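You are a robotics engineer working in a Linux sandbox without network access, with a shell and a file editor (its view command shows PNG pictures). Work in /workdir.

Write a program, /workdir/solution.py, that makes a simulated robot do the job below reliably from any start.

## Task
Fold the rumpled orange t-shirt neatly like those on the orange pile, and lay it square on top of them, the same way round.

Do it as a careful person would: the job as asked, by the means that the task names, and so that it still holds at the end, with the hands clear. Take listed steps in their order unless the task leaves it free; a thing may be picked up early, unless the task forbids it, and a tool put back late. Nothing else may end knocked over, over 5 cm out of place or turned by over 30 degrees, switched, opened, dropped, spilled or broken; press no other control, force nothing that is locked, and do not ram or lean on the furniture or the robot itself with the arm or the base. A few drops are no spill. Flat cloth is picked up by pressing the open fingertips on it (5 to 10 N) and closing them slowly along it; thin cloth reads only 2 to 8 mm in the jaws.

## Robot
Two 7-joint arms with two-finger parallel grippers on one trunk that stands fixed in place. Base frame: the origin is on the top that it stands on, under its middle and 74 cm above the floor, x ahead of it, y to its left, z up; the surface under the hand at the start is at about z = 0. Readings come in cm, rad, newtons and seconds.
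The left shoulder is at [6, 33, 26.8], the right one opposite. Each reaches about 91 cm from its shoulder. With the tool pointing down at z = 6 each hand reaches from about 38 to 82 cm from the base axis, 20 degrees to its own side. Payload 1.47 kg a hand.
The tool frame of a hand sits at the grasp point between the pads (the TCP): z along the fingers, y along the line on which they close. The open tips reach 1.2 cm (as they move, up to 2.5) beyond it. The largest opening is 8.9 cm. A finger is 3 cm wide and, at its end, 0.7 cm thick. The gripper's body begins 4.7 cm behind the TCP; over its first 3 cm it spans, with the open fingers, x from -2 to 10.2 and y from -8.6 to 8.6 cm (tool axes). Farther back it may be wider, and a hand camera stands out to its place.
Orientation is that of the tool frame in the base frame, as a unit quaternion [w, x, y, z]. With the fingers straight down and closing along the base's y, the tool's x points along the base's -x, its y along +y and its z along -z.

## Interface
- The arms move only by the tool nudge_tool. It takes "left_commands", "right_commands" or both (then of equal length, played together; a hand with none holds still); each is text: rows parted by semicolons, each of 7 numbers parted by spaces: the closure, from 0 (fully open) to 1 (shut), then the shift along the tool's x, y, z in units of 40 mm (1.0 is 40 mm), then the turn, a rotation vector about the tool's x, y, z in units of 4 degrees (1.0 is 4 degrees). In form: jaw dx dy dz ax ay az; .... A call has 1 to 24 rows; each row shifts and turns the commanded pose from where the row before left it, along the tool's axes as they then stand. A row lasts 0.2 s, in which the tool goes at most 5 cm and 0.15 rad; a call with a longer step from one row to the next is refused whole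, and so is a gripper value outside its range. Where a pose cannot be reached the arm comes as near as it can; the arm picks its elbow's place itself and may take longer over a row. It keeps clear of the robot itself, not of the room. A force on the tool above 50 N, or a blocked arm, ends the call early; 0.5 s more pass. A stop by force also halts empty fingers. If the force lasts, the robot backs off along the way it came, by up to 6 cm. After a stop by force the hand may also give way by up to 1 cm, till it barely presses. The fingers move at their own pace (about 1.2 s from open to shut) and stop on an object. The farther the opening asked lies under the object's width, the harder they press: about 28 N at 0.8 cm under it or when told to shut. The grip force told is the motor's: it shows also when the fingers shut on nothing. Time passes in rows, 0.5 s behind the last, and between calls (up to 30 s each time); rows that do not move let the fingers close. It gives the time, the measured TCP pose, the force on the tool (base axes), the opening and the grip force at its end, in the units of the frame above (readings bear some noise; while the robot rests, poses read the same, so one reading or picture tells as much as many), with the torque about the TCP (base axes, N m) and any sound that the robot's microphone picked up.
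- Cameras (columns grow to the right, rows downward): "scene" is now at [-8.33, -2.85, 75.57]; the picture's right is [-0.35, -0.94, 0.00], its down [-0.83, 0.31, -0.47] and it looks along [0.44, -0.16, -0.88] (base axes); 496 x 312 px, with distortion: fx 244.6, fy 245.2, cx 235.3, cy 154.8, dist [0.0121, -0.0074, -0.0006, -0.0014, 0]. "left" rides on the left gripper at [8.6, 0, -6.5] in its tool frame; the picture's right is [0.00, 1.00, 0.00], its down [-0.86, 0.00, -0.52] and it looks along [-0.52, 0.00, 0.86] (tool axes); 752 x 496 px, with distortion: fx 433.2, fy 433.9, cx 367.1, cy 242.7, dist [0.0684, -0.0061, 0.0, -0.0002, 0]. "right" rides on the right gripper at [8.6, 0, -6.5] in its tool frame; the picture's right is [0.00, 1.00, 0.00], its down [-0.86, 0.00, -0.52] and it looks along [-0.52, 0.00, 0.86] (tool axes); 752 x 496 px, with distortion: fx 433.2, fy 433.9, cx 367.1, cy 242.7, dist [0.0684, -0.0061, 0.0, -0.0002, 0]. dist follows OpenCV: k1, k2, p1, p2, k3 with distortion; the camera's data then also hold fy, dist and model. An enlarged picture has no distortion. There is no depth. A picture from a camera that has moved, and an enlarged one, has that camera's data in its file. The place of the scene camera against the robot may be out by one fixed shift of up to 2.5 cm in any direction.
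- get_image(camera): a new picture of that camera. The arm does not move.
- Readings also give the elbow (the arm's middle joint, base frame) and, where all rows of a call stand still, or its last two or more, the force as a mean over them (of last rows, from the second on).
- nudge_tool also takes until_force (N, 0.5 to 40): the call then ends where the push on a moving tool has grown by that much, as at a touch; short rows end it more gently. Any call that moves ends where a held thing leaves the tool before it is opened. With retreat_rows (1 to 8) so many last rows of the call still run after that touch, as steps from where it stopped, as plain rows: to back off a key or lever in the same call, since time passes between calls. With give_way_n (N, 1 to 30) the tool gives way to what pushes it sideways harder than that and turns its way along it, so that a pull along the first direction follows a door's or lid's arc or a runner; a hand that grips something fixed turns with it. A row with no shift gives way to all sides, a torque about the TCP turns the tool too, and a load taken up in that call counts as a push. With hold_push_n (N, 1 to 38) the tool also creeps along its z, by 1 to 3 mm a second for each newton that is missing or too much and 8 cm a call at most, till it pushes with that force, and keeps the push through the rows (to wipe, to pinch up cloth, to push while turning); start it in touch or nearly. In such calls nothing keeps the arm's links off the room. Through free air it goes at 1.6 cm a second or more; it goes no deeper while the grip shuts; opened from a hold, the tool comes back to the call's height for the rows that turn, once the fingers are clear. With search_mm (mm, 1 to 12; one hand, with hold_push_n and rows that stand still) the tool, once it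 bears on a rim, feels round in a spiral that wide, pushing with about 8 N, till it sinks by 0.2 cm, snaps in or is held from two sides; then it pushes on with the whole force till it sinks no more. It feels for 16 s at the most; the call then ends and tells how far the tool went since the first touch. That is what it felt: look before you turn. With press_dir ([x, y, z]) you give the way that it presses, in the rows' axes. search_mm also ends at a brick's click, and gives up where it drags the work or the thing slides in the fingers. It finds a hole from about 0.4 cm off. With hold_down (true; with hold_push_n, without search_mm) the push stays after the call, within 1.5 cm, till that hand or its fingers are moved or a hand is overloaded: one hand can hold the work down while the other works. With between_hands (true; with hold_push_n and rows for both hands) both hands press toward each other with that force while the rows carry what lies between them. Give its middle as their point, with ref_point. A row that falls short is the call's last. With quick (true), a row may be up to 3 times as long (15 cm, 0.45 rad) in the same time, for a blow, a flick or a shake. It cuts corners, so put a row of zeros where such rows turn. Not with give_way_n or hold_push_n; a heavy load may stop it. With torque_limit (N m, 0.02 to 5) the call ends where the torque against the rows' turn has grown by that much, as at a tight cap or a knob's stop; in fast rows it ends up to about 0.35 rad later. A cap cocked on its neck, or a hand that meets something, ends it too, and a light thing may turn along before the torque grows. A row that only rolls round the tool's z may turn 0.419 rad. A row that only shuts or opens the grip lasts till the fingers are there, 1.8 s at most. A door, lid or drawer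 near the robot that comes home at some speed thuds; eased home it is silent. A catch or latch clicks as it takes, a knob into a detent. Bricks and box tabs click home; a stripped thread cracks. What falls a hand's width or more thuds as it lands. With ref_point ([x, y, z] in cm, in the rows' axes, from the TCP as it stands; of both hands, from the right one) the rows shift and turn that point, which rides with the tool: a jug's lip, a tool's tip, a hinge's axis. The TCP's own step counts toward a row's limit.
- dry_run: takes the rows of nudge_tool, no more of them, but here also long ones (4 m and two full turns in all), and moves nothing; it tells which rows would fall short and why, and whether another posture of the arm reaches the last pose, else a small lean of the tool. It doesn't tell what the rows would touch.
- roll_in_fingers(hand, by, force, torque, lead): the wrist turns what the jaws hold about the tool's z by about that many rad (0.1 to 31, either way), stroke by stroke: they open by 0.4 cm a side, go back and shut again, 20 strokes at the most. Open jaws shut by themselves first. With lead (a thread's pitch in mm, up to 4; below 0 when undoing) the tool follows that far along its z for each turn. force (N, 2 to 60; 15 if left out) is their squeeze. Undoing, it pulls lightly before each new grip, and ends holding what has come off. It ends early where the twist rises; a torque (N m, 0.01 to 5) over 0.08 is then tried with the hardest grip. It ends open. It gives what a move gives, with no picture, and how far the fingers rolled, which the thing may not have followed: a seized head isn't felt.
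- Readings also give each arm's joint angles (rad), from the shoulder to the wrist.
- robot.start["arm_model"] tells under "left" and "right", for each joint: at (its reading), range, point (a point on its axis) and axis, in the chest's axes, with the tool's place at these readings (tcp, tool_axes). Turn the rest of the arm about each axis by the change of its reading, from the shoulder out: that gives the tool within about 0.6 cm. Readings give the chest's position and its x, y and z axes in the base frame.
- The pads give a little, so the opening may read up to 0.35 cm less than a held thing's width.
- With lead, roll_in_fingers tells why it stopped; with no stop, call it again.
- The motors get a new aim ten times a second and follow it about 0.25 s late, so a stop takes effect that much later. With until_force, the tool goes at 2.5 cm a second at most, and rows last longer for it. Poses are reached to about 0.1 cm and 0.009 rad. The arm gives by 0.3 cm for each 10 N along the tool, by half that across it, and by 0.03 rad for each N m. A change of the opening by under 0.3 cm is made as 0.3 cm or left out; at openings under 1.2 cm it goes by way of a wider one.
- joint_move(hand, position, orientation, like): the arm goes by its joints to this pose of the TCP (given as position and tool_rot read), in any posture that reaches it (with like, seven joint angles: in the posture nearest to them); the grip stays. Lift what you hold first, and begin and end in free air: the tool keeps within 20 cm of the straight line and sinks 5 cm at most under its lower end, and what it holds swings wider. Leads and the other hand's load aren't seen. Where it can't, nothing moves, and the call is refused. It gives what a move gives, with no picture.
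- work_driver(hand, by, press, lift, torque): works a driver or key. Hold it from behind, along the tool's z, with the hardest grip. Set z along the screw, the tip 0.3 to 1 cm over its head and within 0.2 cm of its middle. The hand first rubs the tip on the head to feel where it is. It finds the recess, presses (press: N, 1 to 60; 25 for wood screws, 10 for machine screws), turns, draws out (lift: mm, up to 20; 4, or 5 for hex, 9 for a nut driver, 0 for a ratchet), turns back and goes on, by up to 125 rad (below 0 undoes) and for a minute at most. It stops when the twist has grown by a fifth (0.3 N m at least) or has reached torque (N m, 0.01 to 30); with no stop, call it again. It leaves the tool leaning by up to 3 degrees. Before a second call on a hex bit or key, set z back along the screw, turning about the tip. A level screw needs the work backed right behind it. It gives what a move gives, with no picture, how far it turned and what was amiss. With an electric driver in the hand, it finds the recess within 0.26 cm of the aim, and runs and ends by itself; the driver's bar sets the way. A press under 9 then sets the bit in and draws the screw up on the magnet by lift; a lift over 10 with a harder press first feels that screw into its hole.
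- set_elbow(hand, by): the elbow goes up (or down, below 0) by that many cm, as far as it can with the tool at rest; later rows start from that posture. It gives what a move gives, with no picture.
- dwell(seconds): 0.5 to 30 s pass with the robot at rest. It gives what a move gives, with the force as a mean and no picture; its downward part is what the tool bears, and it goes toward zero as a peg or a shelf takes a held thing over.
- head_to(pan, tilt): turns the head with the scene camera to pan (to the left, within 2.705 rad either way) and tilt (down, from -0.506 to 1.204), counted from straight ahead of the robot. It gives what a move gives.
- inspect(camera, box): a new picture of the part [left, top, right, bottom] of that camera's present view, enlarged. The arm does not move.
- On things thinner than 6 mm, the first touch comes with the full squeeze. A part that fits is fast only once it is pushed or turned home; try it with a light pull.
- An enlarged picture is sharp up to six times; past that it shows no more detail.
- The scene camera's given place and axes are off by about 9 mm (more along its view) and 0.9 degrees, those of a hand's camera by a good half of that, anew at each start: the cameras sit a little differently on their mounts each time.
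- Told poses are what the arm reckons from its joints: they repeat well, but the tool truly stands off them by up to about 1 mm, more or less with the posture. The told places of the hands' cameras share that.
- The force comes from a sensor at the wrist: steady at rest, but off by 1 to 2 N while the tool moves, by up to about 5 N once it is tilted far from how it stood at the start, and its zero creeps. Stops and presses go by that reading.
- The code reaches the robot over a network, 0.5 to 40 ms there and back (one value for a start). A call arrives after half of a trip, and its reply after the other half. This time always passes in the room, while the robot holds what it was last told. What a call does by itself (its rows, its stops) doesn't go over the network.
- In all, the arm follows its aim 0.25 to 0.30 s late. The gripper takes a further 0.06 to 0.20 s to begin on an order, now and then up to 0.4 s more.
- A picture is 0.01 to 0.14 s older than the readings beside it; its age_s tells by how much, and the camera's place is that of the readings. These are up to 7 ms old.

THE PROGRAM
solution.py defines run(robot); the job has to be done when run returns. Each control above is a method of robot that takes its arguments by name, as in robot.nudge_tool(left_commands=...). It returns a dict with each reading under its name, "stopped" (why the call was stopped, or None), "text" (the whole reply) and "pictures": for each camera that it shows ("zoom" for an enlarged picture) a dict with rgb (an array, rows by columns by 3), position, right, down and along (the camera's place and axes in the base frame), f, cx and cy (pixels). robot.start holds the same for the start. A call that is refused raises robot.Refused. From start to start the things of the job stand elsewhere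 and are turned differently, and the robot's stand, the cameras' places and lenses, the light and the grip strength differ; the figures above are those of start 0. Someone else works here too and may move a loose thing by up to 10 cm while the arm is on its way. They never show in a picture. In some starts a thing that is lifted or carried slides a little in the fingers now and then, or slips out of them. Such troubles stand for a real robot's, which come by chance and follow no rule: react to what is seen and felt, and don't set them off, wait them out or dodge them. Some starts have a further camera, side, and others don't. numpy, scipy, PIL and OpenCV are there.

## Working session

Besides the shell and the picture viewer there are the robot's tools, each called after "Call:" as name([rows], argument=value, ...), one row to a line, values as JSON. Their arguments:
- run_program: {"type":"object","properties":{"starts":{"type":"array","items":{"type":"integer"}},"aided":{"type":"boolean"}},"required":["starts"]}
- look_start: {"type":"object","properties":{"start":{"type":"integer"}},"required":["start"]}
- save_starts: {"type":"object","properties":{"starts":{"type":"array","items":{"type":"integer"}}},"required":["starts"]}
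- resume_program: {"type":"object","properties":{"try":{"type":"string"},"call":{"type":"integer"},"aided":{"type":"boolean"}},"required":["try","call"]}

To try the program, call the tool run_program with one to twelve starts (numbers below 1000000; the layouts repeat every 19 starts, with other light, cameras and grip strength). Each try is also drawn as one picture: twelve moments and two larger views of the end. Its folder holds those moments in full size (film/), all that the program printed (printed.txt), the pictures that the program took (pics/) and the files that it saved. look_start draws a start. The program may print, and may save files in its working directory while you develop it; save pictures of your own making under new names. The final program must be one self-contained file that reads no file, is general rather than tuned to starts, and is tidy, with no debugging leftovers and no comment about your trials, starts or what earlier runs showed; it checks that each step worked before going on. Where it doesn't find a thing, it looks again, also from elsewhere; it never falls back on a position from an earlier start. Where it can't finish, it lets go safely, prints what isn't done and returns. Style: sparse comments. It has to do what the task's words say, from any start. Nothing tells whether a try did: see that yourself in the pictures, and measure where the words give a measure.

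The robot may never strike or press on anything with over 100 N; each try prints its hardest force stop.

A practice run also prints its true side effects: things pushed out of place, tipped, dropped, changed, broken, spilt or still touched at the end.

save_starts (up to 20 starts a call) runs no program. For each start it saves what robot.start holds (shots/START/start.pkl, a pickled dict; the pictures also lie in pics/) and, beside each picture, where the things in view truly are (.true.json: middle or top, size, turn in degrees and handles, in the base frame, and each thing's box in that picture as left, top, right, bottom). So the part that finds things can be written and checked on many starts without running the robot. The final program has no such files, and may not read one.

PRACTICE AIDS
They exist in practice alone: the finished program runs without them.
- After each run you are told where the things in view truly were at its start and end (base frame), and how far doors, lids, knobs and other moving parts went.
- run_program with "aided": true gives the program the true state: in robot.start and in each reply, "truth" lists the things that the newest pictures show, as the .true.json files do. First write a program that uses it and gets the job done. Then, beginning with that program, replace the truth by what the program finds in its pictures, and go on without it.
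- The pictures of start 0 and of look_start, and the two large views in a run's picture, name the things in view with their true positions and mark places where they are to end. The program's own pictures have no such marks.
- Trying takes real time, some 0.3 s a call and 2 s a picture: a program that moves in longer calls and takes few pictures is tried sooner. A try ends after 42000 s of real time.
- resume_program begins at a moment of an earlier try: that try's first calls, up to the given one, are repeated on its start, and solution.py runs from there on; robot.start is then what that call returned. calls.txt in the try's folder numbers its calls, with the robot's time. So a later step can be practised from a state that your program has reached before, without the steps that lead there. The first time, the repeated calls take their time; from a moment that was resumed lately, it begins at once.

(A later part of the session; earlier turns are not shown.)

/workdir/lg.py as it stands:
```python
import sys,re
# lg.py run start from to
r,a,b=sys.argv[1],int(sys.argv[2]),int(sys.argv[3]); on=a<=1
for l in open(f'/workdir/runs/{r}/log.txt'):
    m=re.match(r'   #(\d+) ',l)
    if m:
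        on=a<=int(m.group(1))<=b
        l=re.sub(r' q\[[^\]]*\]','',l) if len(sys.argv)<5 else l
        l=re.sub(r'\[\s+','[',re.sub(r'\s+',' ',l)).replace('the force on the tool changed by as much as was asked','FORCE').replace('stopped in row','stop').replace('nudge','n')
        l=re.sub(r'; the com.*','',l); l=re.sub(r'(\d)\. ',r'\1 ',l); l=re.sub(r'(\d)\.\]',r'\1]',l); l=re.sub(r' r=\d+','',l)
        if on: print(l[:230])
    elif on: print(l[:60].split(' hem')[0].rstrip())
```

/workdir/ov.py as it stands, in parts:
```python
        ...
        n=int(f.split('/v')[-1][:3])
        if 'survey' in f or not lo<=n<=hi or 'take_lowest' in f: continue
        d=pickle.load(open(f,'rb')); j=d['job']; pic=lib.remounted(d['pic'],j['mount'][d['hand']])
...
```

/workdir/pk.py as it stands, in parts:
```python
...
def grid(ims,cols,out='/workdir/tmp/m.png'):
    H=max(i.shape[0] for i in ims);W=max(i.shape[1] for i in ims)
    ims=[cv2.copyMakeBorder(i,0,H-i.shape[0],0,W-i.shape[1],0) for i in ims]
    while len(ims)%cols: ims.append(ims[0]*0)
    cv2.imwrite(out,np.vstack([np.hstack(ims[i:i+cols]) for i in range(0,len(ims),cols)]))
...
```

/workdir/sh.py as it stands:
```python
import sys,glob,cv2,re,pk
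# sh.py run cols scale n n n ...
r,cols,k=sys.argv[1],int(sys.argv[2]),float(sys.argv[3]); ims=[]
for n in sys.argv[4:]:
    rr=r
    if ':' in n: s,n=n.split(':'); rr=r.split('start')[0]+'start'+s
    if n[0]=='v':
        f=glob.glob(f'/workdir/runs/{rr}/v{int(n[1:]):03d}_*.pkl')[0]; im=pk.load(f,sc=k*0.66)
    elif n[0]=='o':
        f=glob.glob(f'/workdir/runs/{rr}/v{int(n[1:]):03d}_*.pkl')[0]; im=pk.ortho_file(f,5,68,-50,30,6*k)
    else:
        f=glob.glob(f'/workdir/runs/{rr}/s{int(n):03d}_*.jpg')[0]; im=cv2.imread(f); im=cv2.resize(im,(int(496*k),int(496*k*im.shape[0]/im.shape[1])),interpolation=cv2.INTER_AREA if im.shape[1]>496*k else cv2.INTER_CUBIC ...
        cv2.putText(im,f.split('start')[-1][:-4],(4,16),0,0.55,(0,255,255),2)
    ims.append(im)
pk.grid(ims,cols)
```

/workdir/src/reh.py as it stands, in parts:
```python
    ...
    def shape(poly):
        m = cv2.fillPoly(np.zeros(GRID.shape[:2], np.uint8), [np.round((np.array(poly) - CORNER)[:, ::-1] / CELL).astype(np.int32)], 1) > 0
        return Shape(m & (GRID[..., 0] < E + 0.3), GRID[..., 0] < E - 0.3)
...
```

View /workdir/tmp/m.png

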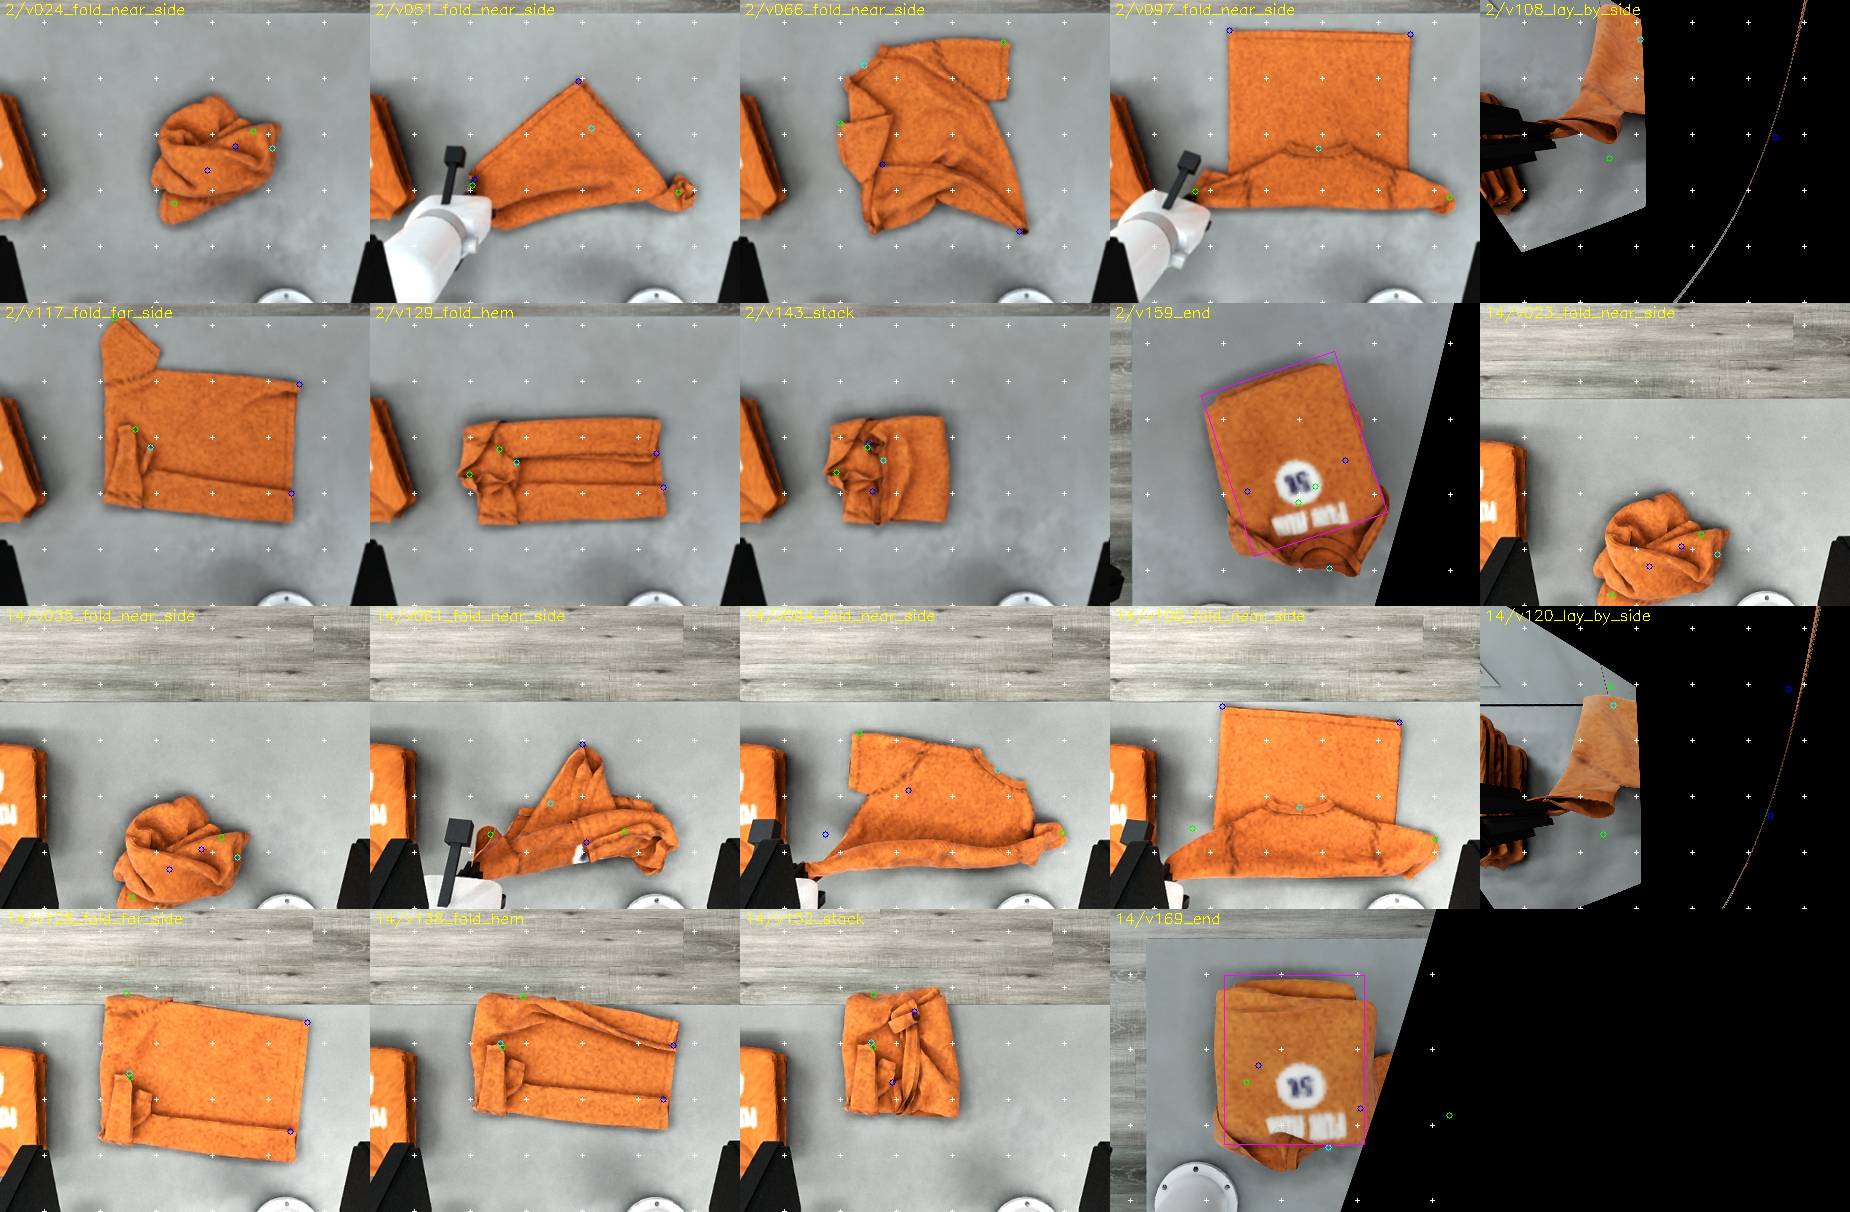

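```bash
cd /workdir && for s in 13 0 9; do echo "== $s"; grep -v "^   #" runs/011_start$s/log.txt | sed 's/ hem \[\[.*//' | cut -c1-110 | grep -v "TRUTH\|name\|options False \[\]\|^take\|^lay_out\|fold_near_side -> FAIL" | sed 's/NOTE //' | tr '\n' ';'; echo;  tail -12 runs/011_start$s/log.txt | grep -o "r=[0-9]*" | tail -1; done; python3 ov.py 011 6 4.7 13
```

```text
== 13
survey ->  t=20;seen  [1] -> tip;kept 19.92 26.78;options False [[3 0]];seen hem [] -> hem;seen hem [] -> tip;kept 20.96 30.44;options False [[3 4]];seen hem [] -> side;lay_by_side ->  t=139;seen hem [] -> tip;kept 21.86 27.57;options False [[3 3]];seen hem [] -> side;lay_by_side ->  t=197;seen hem [] -> tip;kept 22.89 32.79;options False [[3 7]];seen hem [] -> side;lay_by_side -> 35.0 t=249;fold_near_side ->  t=254;near fold [23.5 19.1] 70.0 0.5 [0 0] 4.26 -45.04 0.57;fold_far_side -> FAIL t=256;SETBACK the first side is not folded square;options False [[ 1 15]];seen hem [1] -> side;lay_by_side ->  t=274;options True [[ 2 15]; [ 1 -4]];seen hem [ 1 -1] -> side;lay_by_side -> 35.0 t=297;fold_near_side ->  t=303;near fold [ 34.8 -30. ] 85.57 0.45 [-9.4 -9.9] -10.31 -0.48 43.29;fold_far_side ->  t=321;folded [35.9 -9. ] 86.82 [19.4 43.3] 0.93;fold_hem ->  t=340;folded [36.3  1. ] 86.05 [20.  22.9] 0.88;stack ->  t=362;
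r=5353
== 0
survey ->  t=18;seen  [] -> tip;kept 19.67 28.16;options False [[3 0]];seen hem [] -> hem;seen  [] -> tip;seen  [-1] -> sleeves;kept 23.84 31.59;options False [[3 5]];seen hem [] -> side;lay_by_side -> 31.4 t=154;fold_near_side ->  t=158;near fold [ 30.7 -38.7] 83.78 0.41 [-10.   -9.6] -10.49 -0.06 38.45;fold_far_side ->  t=172;folded [ 34.5 -19.9] 89.64 [20.8 38.8] 0.91;fold_hem ->  t=188;folded [34.9 -9.8] 93.37 [21. 21.] 0.85;stack -> FAIL t=200;SETBACK a pinch took no cloth;let_go ->  t=206;folded [35.  -8.4] 94.97 [21.3 20.7] 0.86;stack -> FAIL t=217;SETBACK a pinch took no cloth;let_go ->  t=221;folded [34.9 -7. ] 94.84 [21.1 20.7] 0.86;stack -> FAIL t=233;SETBACK a pinch took no cloth;let_go ->  t=237;seen  [] -> tip;seen  [] -> guess;seen  [] -> tip;seen  [] -> guess;options True [[1 2]];seen  [-1] -> side;lay_by_side -> 31.4 t=375;fold_near_side ->  t=379;near fold [11. 51.] 58.39 0.5 [0 0] 34.49 -68.73 -23.87;fold_far_side -> FAIL t=383;SETBACK the first side is not folded square;seen  [] -> tip;seen  [-1] -> tip;seen  [-1] -> sleeves;kept 23.46 30.7;options True [[  0 -16]; [  3   3]];seen hem [] -> side;lay_by_side -> 31.4 t=497;fold_near_side ->  t=501;near fold [ 30.1 -37.4] 85.28 0.49 [-9.4 -9.1] -9.56 -0.18 37.82;fold_far_side ->  t=515;folded [ 34.2 -18.9] 91.92 [19.7 37.4] 0.91;fold_hem ->  t=532;folded [34.9 -9.7] 98.13 [20.5 21.2] 0.85;stack ->  t=558;
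r=7424
== 9
survey ->  t=20;seen  [] -> tip;seen  [] -> guess;seen  [1] -> tip;kept 20.37 25.48;options False [[3 1]];seen hem [] -> side;lay_by_side ->  t=135;seen hem [] -> tip;seen  [-1] -> tip;seen  [-1] -> tip;seen  [-1] -> sleeves;kept -15.03 39.3;options True [];seen hem [] -> tip;seen  [1] -> sleeves;kept 21.79 33.53;options True [[3 7]];seen hem [] -> side;lay_by_side ->  t=352;seen hem [] -> tip;seen  [] -> guess;seen  [1] -> tip;kept 22.31 34.1;options False [[3 8]];seen hem [] -> side;lay_by_side -> 31.4 t=468;fold_near_side ->  t=473;near fold [ 8.1 12.6] 90.0 0.5 [0 0] 13.3 -42.0 1.8;fold_far_side -> FAIL t=476;SETBACK the first side is not folded square;options True [[ 1 15]];seen  [1] -> side;lay_by_side ->  t=496;options True [[ 2 14]; [ 1 -7]];seen hem [1] -> side;lay_by_side -> 31.4 t=518;fold_near_side ->  t=524;near fold [ 7.4 17. ] 65.0 0.5 [19.1  0. ] 16.09 -35.81 9.84;fold_far_side -> FAIL t=526;SETBACK the first side is not folded square;options True [[ 1 15]];seen  [] -> side;lay_by_side ->  t=547;options True [[ 2 15]; [ 1 -6]];seen hem [1] -> side;lay_by_side -> 31.4 t=569;fold_near_side ->  t=574;near fold [ 7.7 15.9] 70.0 0.5 [19.7  0. ] 16.05 -37.79 7.97;fold_far_side -> FAIL t=577;SETBACK the first side is not folded square;options True [[ 1 15]];seen  [] -> side;lay_by_side -> FAIL t=586;TIME UP;
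r=8031
```

```bash
cd /workdir && sed -i "s/or 'take_lowest' in f: continue/or 'take_lowest' in f or ('lay_by_side' in f and len(p)<4): continue/" ov.py && python3 ov.py 011 6 4.7 13 && cp tmp/m.png tmp/m13.png && python3 ov.py 011 6 4.7 9 && cp tmp/m.png tmp/m9.png && python3 ov.py 011 6 4.7 0 && cp tmp/m.png tmp/m0.png
```

```text
(no output)
```

View /workdir/tmp/m13.png

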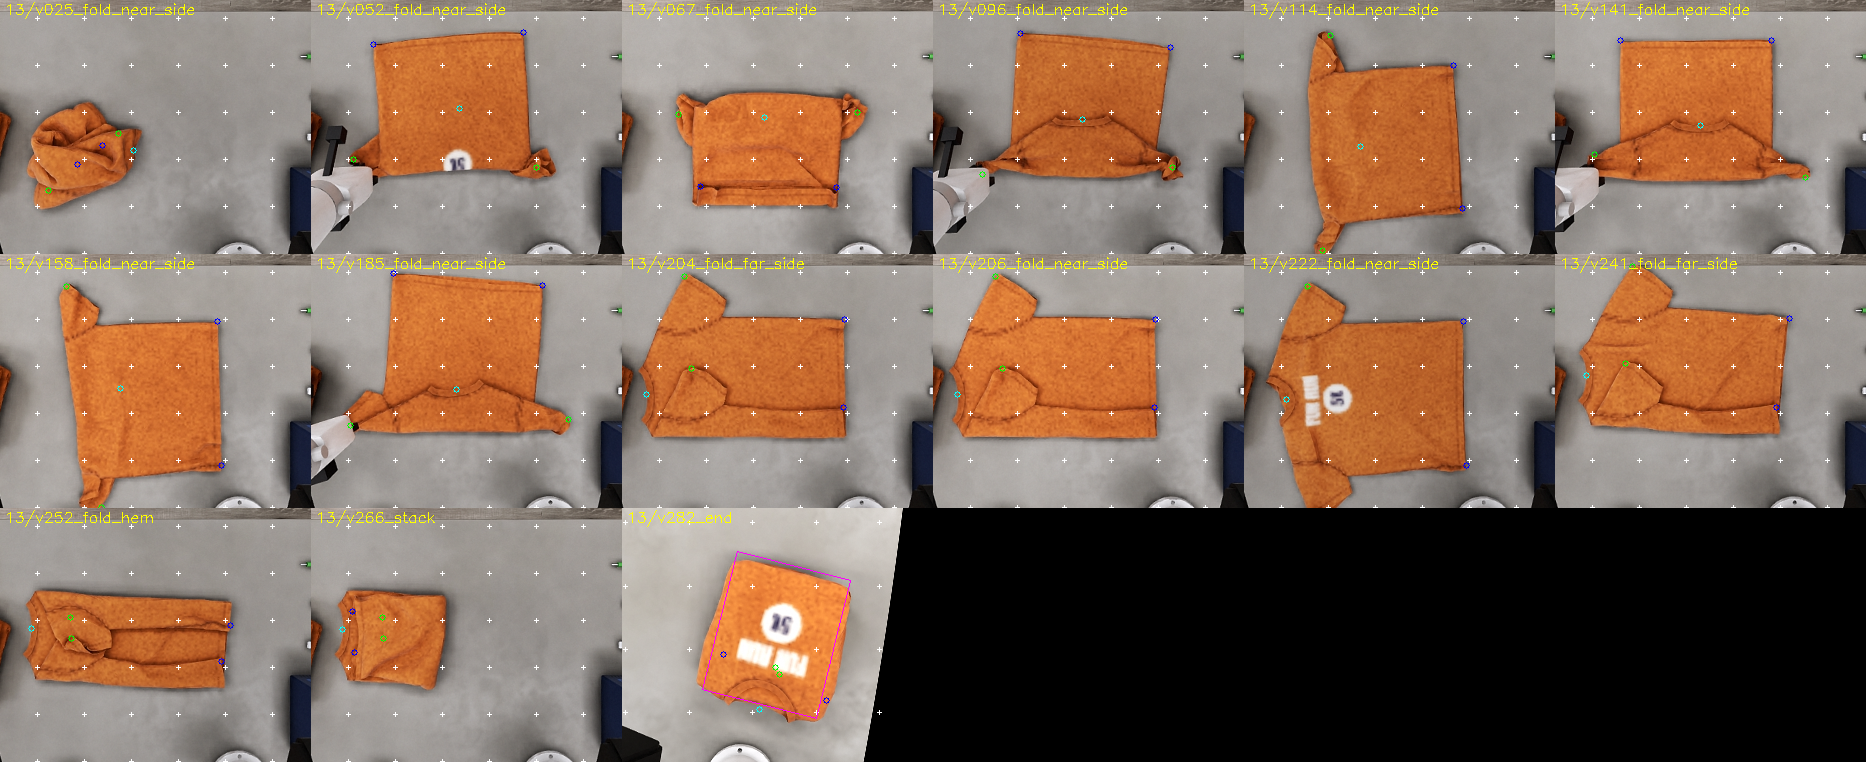

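View /workdir/tmp/m9.png

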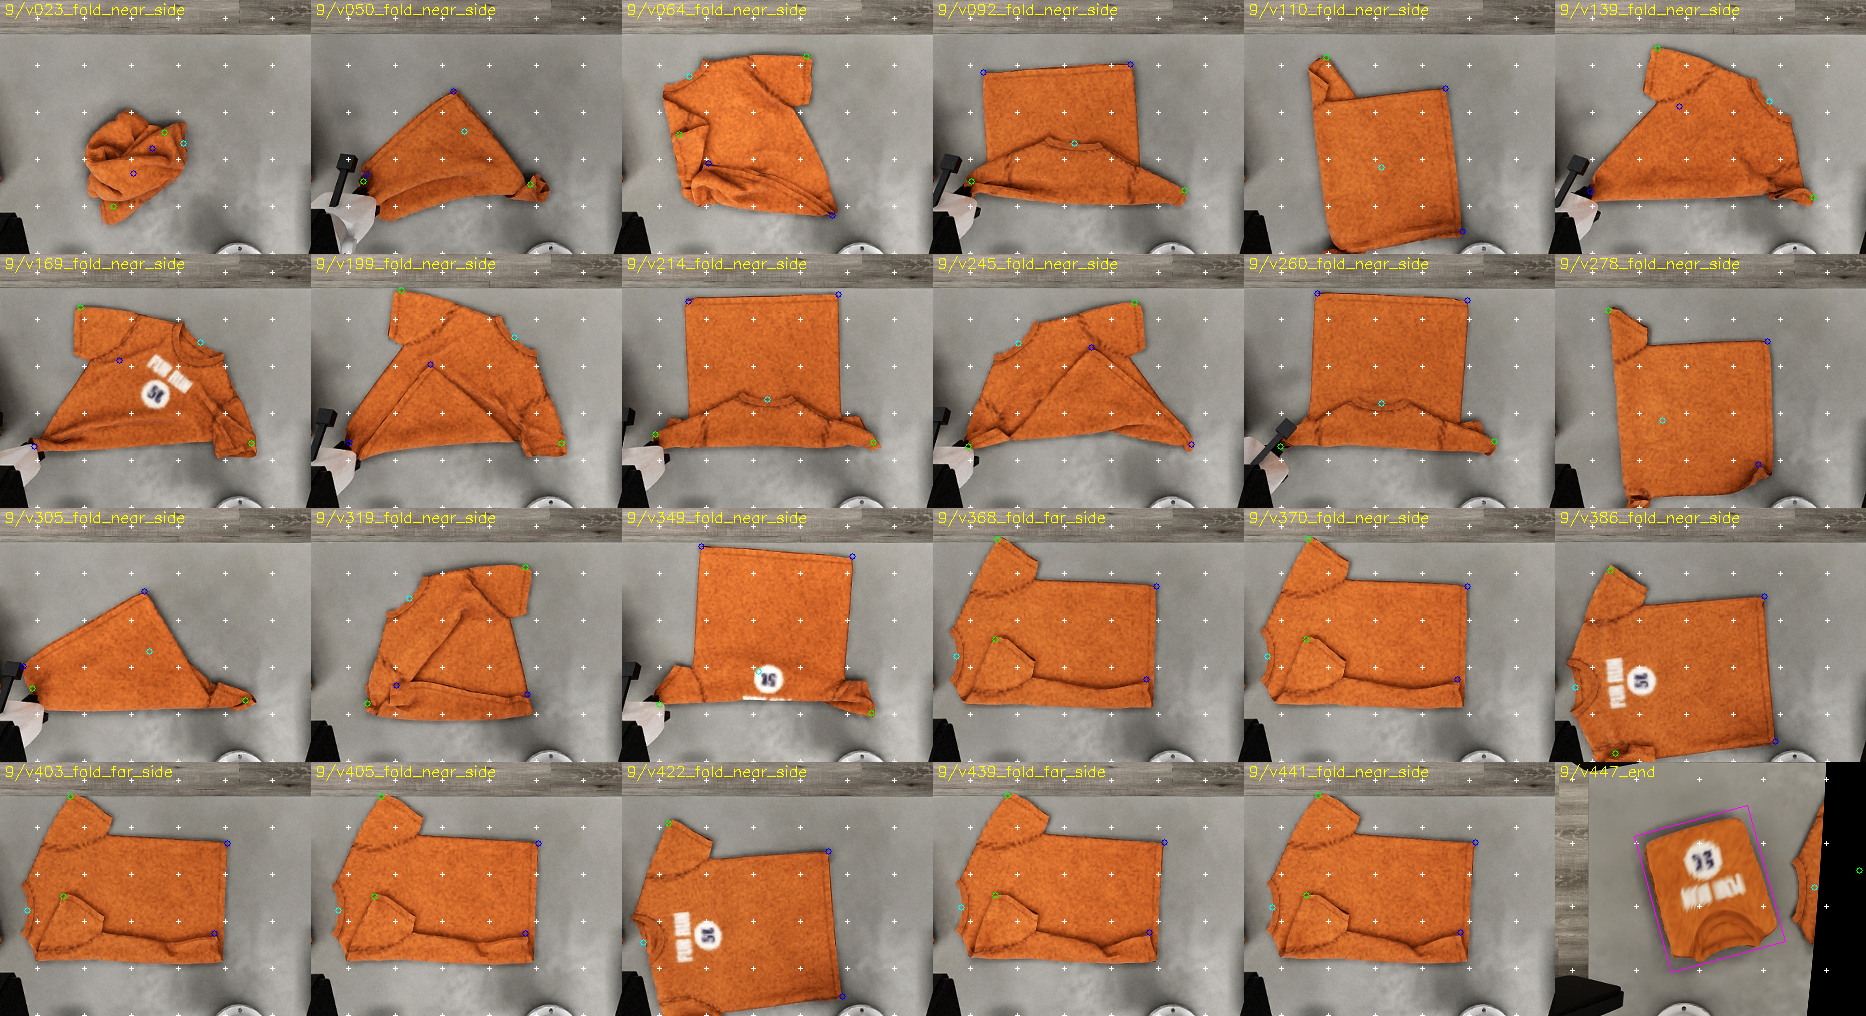

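View /workdir/tmp/m0.png

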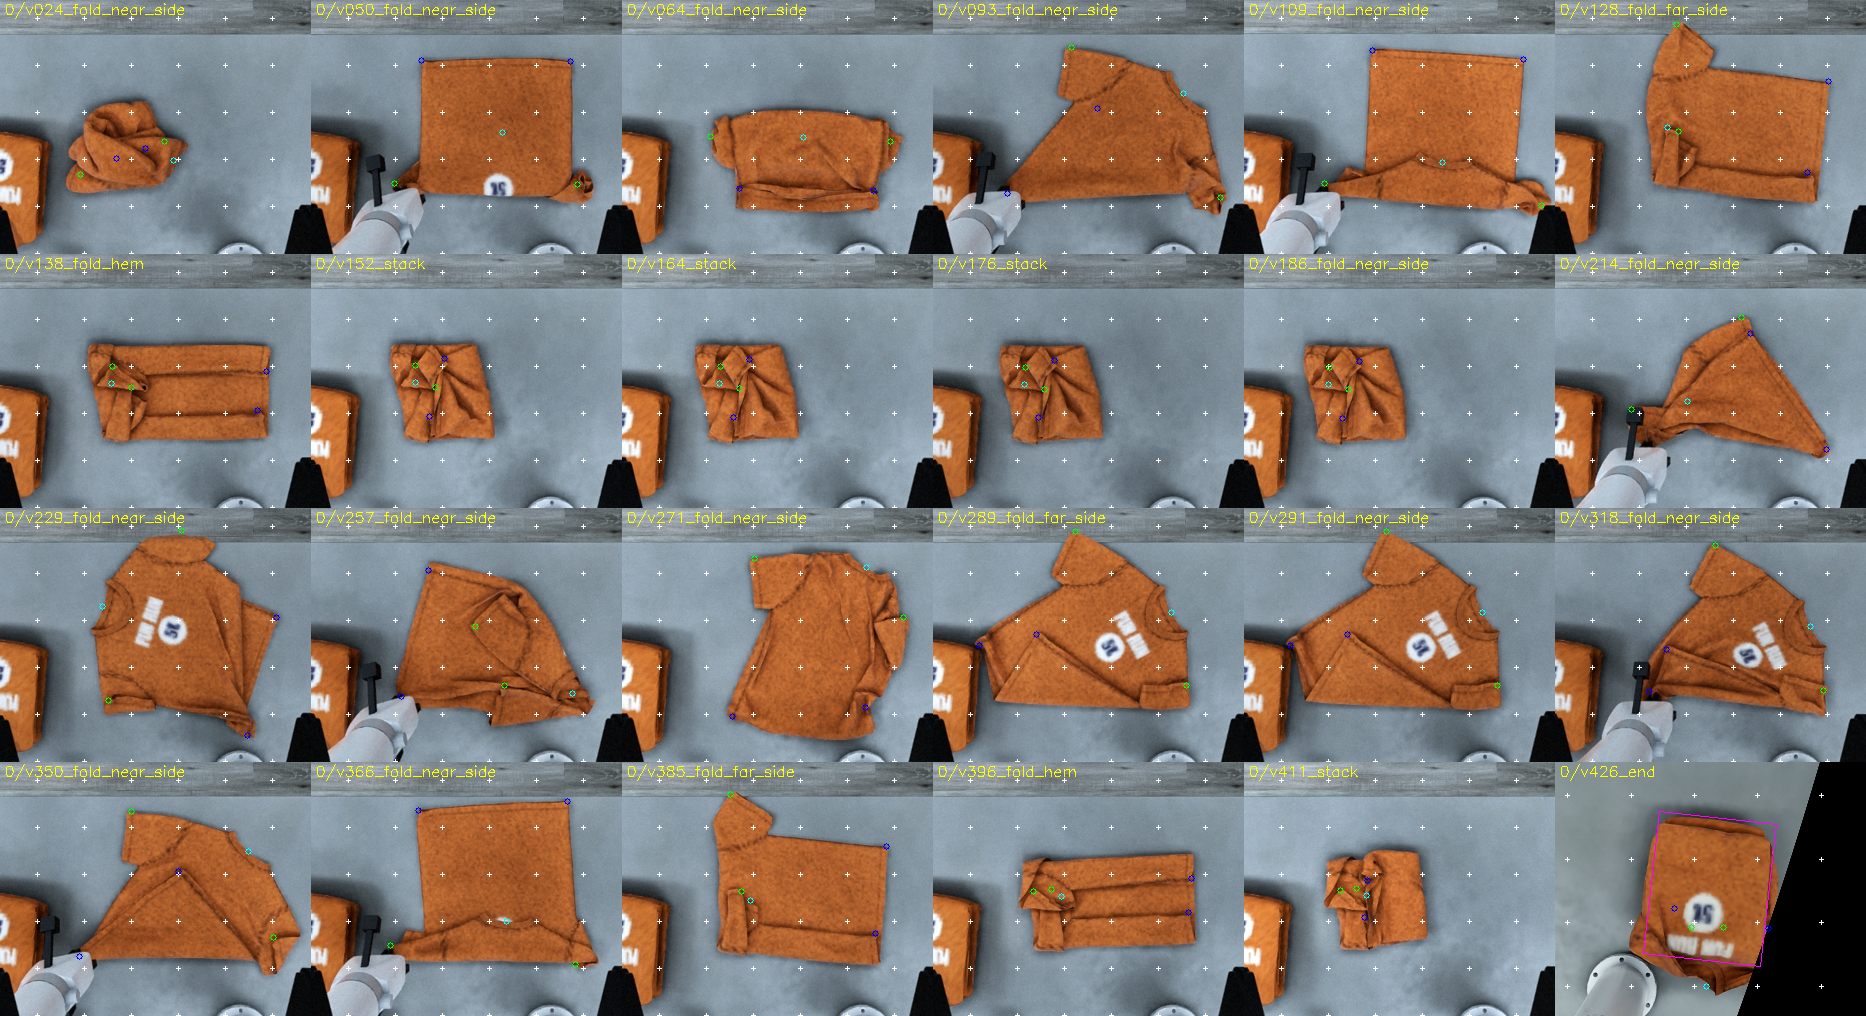

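```bash
cd /workdir && ls runs/011_start0/s0[56]*.jpg runs/011_start7/s0[678]*.jpg | sed 's/.*start//' | tr '\n' ' '; python3 lg.py 011_start0 50 64 | cut -c1-170
```

```text
0/s051_take.jpg 0/s055_take.jpg 0/s057_lay_out.jpg 0/s059_lay_out.jpg 0/s061_fold_near_side.jpg 7/s060_lay_out.jpg 7/s062_fold_near_side.jpg 7/s064_fold_near_side.jpg 7/s067_take.jpg 7/s069_take.jpg 7/s071_take.jpg 7/s073_lay_by_side.jpg 7/s075_lay_by_side.jpg 7/s078_lay_by_side.jpg 7/s080_fold_near_side.jpg 7/s082_fold_near_side.jpg 7/s088_fold_far_side.jpg  #51 n6 t=60.0 l[23.5 -1.1 11.8] F[0.1 -0.1 -0.1] w3.6 r[40.1 -14.8 55.1] F[0.1 -0.1 0 ] w8.84 
 #53 n10 t=62.7 l[49.7 -5.2 4.8] F[0.2 -0.3 0.1] w4.28 r[50.1 -37.5 4.9] F[0.1 -0.1 0 ] w4.39 
 #54 n4 t=64.1 l[49.7 -5.3 2.7] F[-0.6 0.2 3.1] w4.28 r[50.2 -37.5 2.6] F[-0.5 -0.2 3.5] w4.39 
 #55 n5 t=65.6 l[49.8 -7.6 2.7] F[-0.4 1 8.9] w0.29 r[50.4 -35.3 2.7] F[-1 -1.3 10.2] w0.23 
take -> -0.85 t=66
 #57 n11 t=68.4 l[57.2 -6.6 47.5] F[-0.5 1 -0.4] w0.29 r[57.6 -34.8 47.6] F[0.1 0 -0.8] w0.23 
 #59 n14 t=72.5 l[23.1 -7 11.5] F[0 -0.2 -0.1] w0.29 r[23.6 -35.2 11.6] F[0 0 -0.3] w0.23 
lay_out ->  t=72
 #61 n7 t=75.0 l[23.1 -6.1 12 ] F[-0.1 0 0.2] w3.56 r[23.6 -36.3 11.9] F[0 -0.2 -0.3] w3.64 
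 #63 n7 t=77.8 l[37.9 33.9 44.3] F[-0.3 0.3 0.1] w8.88 r[40.1 -15 55.1] F[-0.1 -0.1 -0.1] w8.88 
NOTE options False []
NOTE seen  [] -> tip
```

```bash
cd /workdir && cat > cr.py <<'EOF'
"""cr.py run cols scale x0 y0 x1 y1 n...: crops of scene shots"""
import sys,glob,cv2,pk
r,cols,k=sys.argv[1],int(sys.argv[2]),float(sys.argv[3]); b=list(map(int,sys.argv[4:8])); ims=[]
for n in sys.argv[8:]:
    rr=r
    if ':' in n: s,n=n.split(':'); rr=r.split('start')[0]+'start'+s
    f=glob.glob(f'/workdir/runs/{rr}/s{int(n):03d}_*.jpg')[0]; im=cv2.imread(f); q=im.shape[1]/496
    im=im[int(b[1]*q):int(b[3]*q),int(b[0]*q):int(b[2]*q)]; im=cv2.resize(im,None,fx=k/q,fy=k/q,interpolation=cv2.INTER_CUBIC)
    cv2.putText(im,f.split('start')[-1][:-4],(4,16),0,0.55,(0,255,255),2); ims.append(im)
pk.grid(ims,cols)
EOF
python3 cr.py 011_start0 4 1.8 120 0 380 210 55 57 59 61 7:71 7:73 7:75 7:78
```

```text
(no output)
```

View /workdir/tmp/m.png

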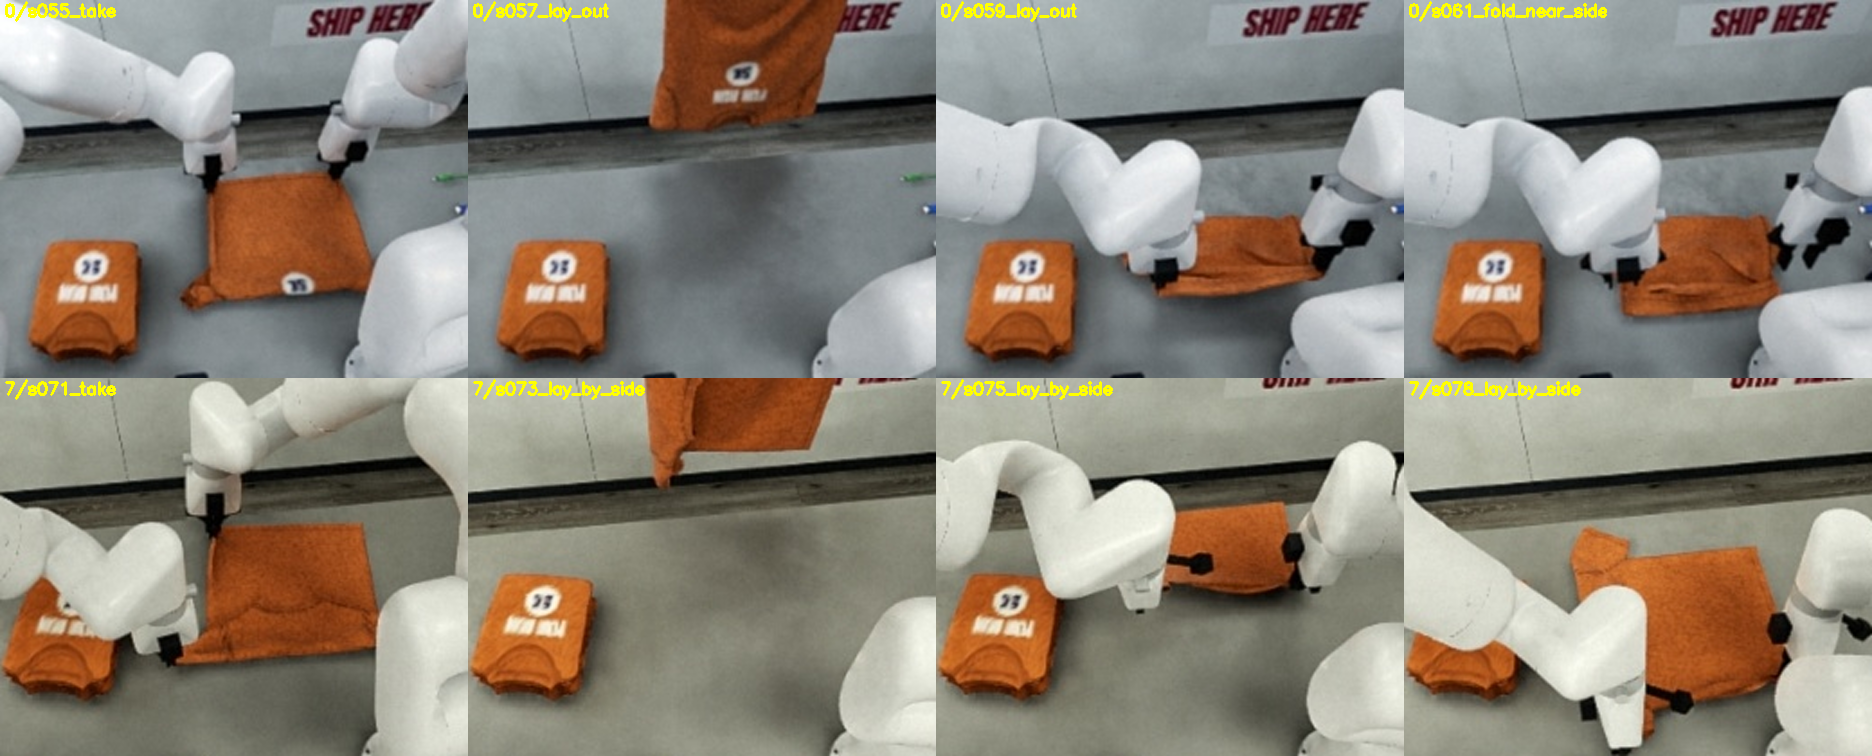

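```bash
cd /workdir && ls runs/009_start13/s1[5-7]*.jpg runs/009_start0/s1[1-4]*.jpg | sed 's/.*start//' | tr '\n' ' '; python3 lg.py 009_start13 150 172 | cut -c1-150; python3 -c "
import cv2; print(cv2.imread('/workdir/runs/009_start13/s160_lay_by_side.jpg') is None)"
```

```text
0/s110_take_apex.jpg 0/s112_take_apex.jpg 0/s114_stretch.jpg 0/s116_stretch.jpg 0/s118_lay_out.jpg 0/s120_take_hem.jpg 0/s122_take_hem.jpg 0/s126_take_hem.jpg 0/s128_take_hem.jpg 0/s130_take_hem.jpg 0/s132_stretch.jpg 0/s134_stretch.jpg 0/s136_lay_by_side.jpg 0/s139_lay_by_side.jpg 0/s141_fold_near_side.jpg 0/s143_fold_near_side.jpg 13/s152_take_apex.jpg 13/s154_take_apex.jpg 13/s156_take_apex.jpg 13/s158_stretch.jpg 13/s160_stretch.jpg 13/s162_lay_by_side.jpg 13/s165_lay_by_side.jpg 13/s167_fold_near_side.jpg 13/s169_fold_near_side.jpg 13/s176_fold_far_side.jpg  #150 joint1 t=225.5 l[47 -7.8 42.3] F[0.3 -0.3 0 ] w8.89 r[24.6 -39.4 10.8] F[0 0.2 0.1] w0.15 
 #152 n9 t=228.1 l[51.4 -24.3 5 ] F[0.3 -0.6 0.4] w4.45 r[24.6 -39.4 10.8] F[0.2 0.1 0 ] w0.15 
 #154 n4 t=229.5 l[51.4 -24.4 2.9] F[-0.1 -0.6 3.1] w4.48 r[24.6 -39.4 10.8] F[0.1 -0.1 0 ] w0.15 
 #156 n6 t=236.5 l[49.8 -24.9 2.8] F[0.6 0.1 6.1] w0.42 r[24.6 -39.4 10.8] F[0 0.2 0.1] w0.15 
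take_apex -> True t=236
 #158 n13 t=240.5 l[41.6 0 48.5] F[0 -0.5 0 ] w0.42 r[41.7 -26 40 ] F[-0.3 -0.3 0.1] w0.15 
 #160 n9 t=243.4 l[41.8 4.9 48.6] F[-0.1 -1.1 -0.2] w0.34 r[41.8 -31 40 ] F[-0.5 0.6 0.3] w0.15 stop 4 (right hand): FORCE
stretch -> 36.77 t=243
 #162 n15 t=247.9 l[35.5 3.3 8.1] F[1 -0.1 -0.7] w0.34 r[44.9 -27.6 6.3] F[-0.2 0.1 0 ] w0.15 
 #165 n4 t=249.4 l[12.9 3 3.2] F[-0.1 -0.3 2.1] w0.3 r[21.6 -27.6 3.4] F[0.5 -0.2 0.7] w0.15 
lay_by_side -> True t=249
 #167 n10 t=252.8 l[38 3.1 3.2] F[-0.6 -0.7 1.3] w0.3 r[29.2 -27.8 3.5] F[0 0.1 0.4] w0.15 
 #169 n5 t=254.4 l[40.5 3.1 11.2] F[-0.8 -0.5 1.1] w3.65 r[31.7 -27.8 11.5] F[0 0.1 0.2] w3.57 
fold_near_side ->  t=254
 #171 n8 t=257.4 l[37.6 33.9 44.4] F[0.2 -0.6 0.2] w8.89 r[40.3 -15.1 55.2] F[-0.3 -0.1 0 ] w8.89 
NOTE near fold [ 32.1 -25.3] 82.35 0.97 [ -8.6 -11.7] [0.  0
True[ WARN:0@0.006] global loadsave.cpp:275 findDecoder imread_('/workdir/runs/009_start13/s160_lay_by_side.jpg'): can't open/read file: check file path/integrity
```

```bash
cd /workdir && python3 sh.py 009_start13 4 0.9 v151 156 158 160 162 165 169 v172
```

```text
(no output)
```

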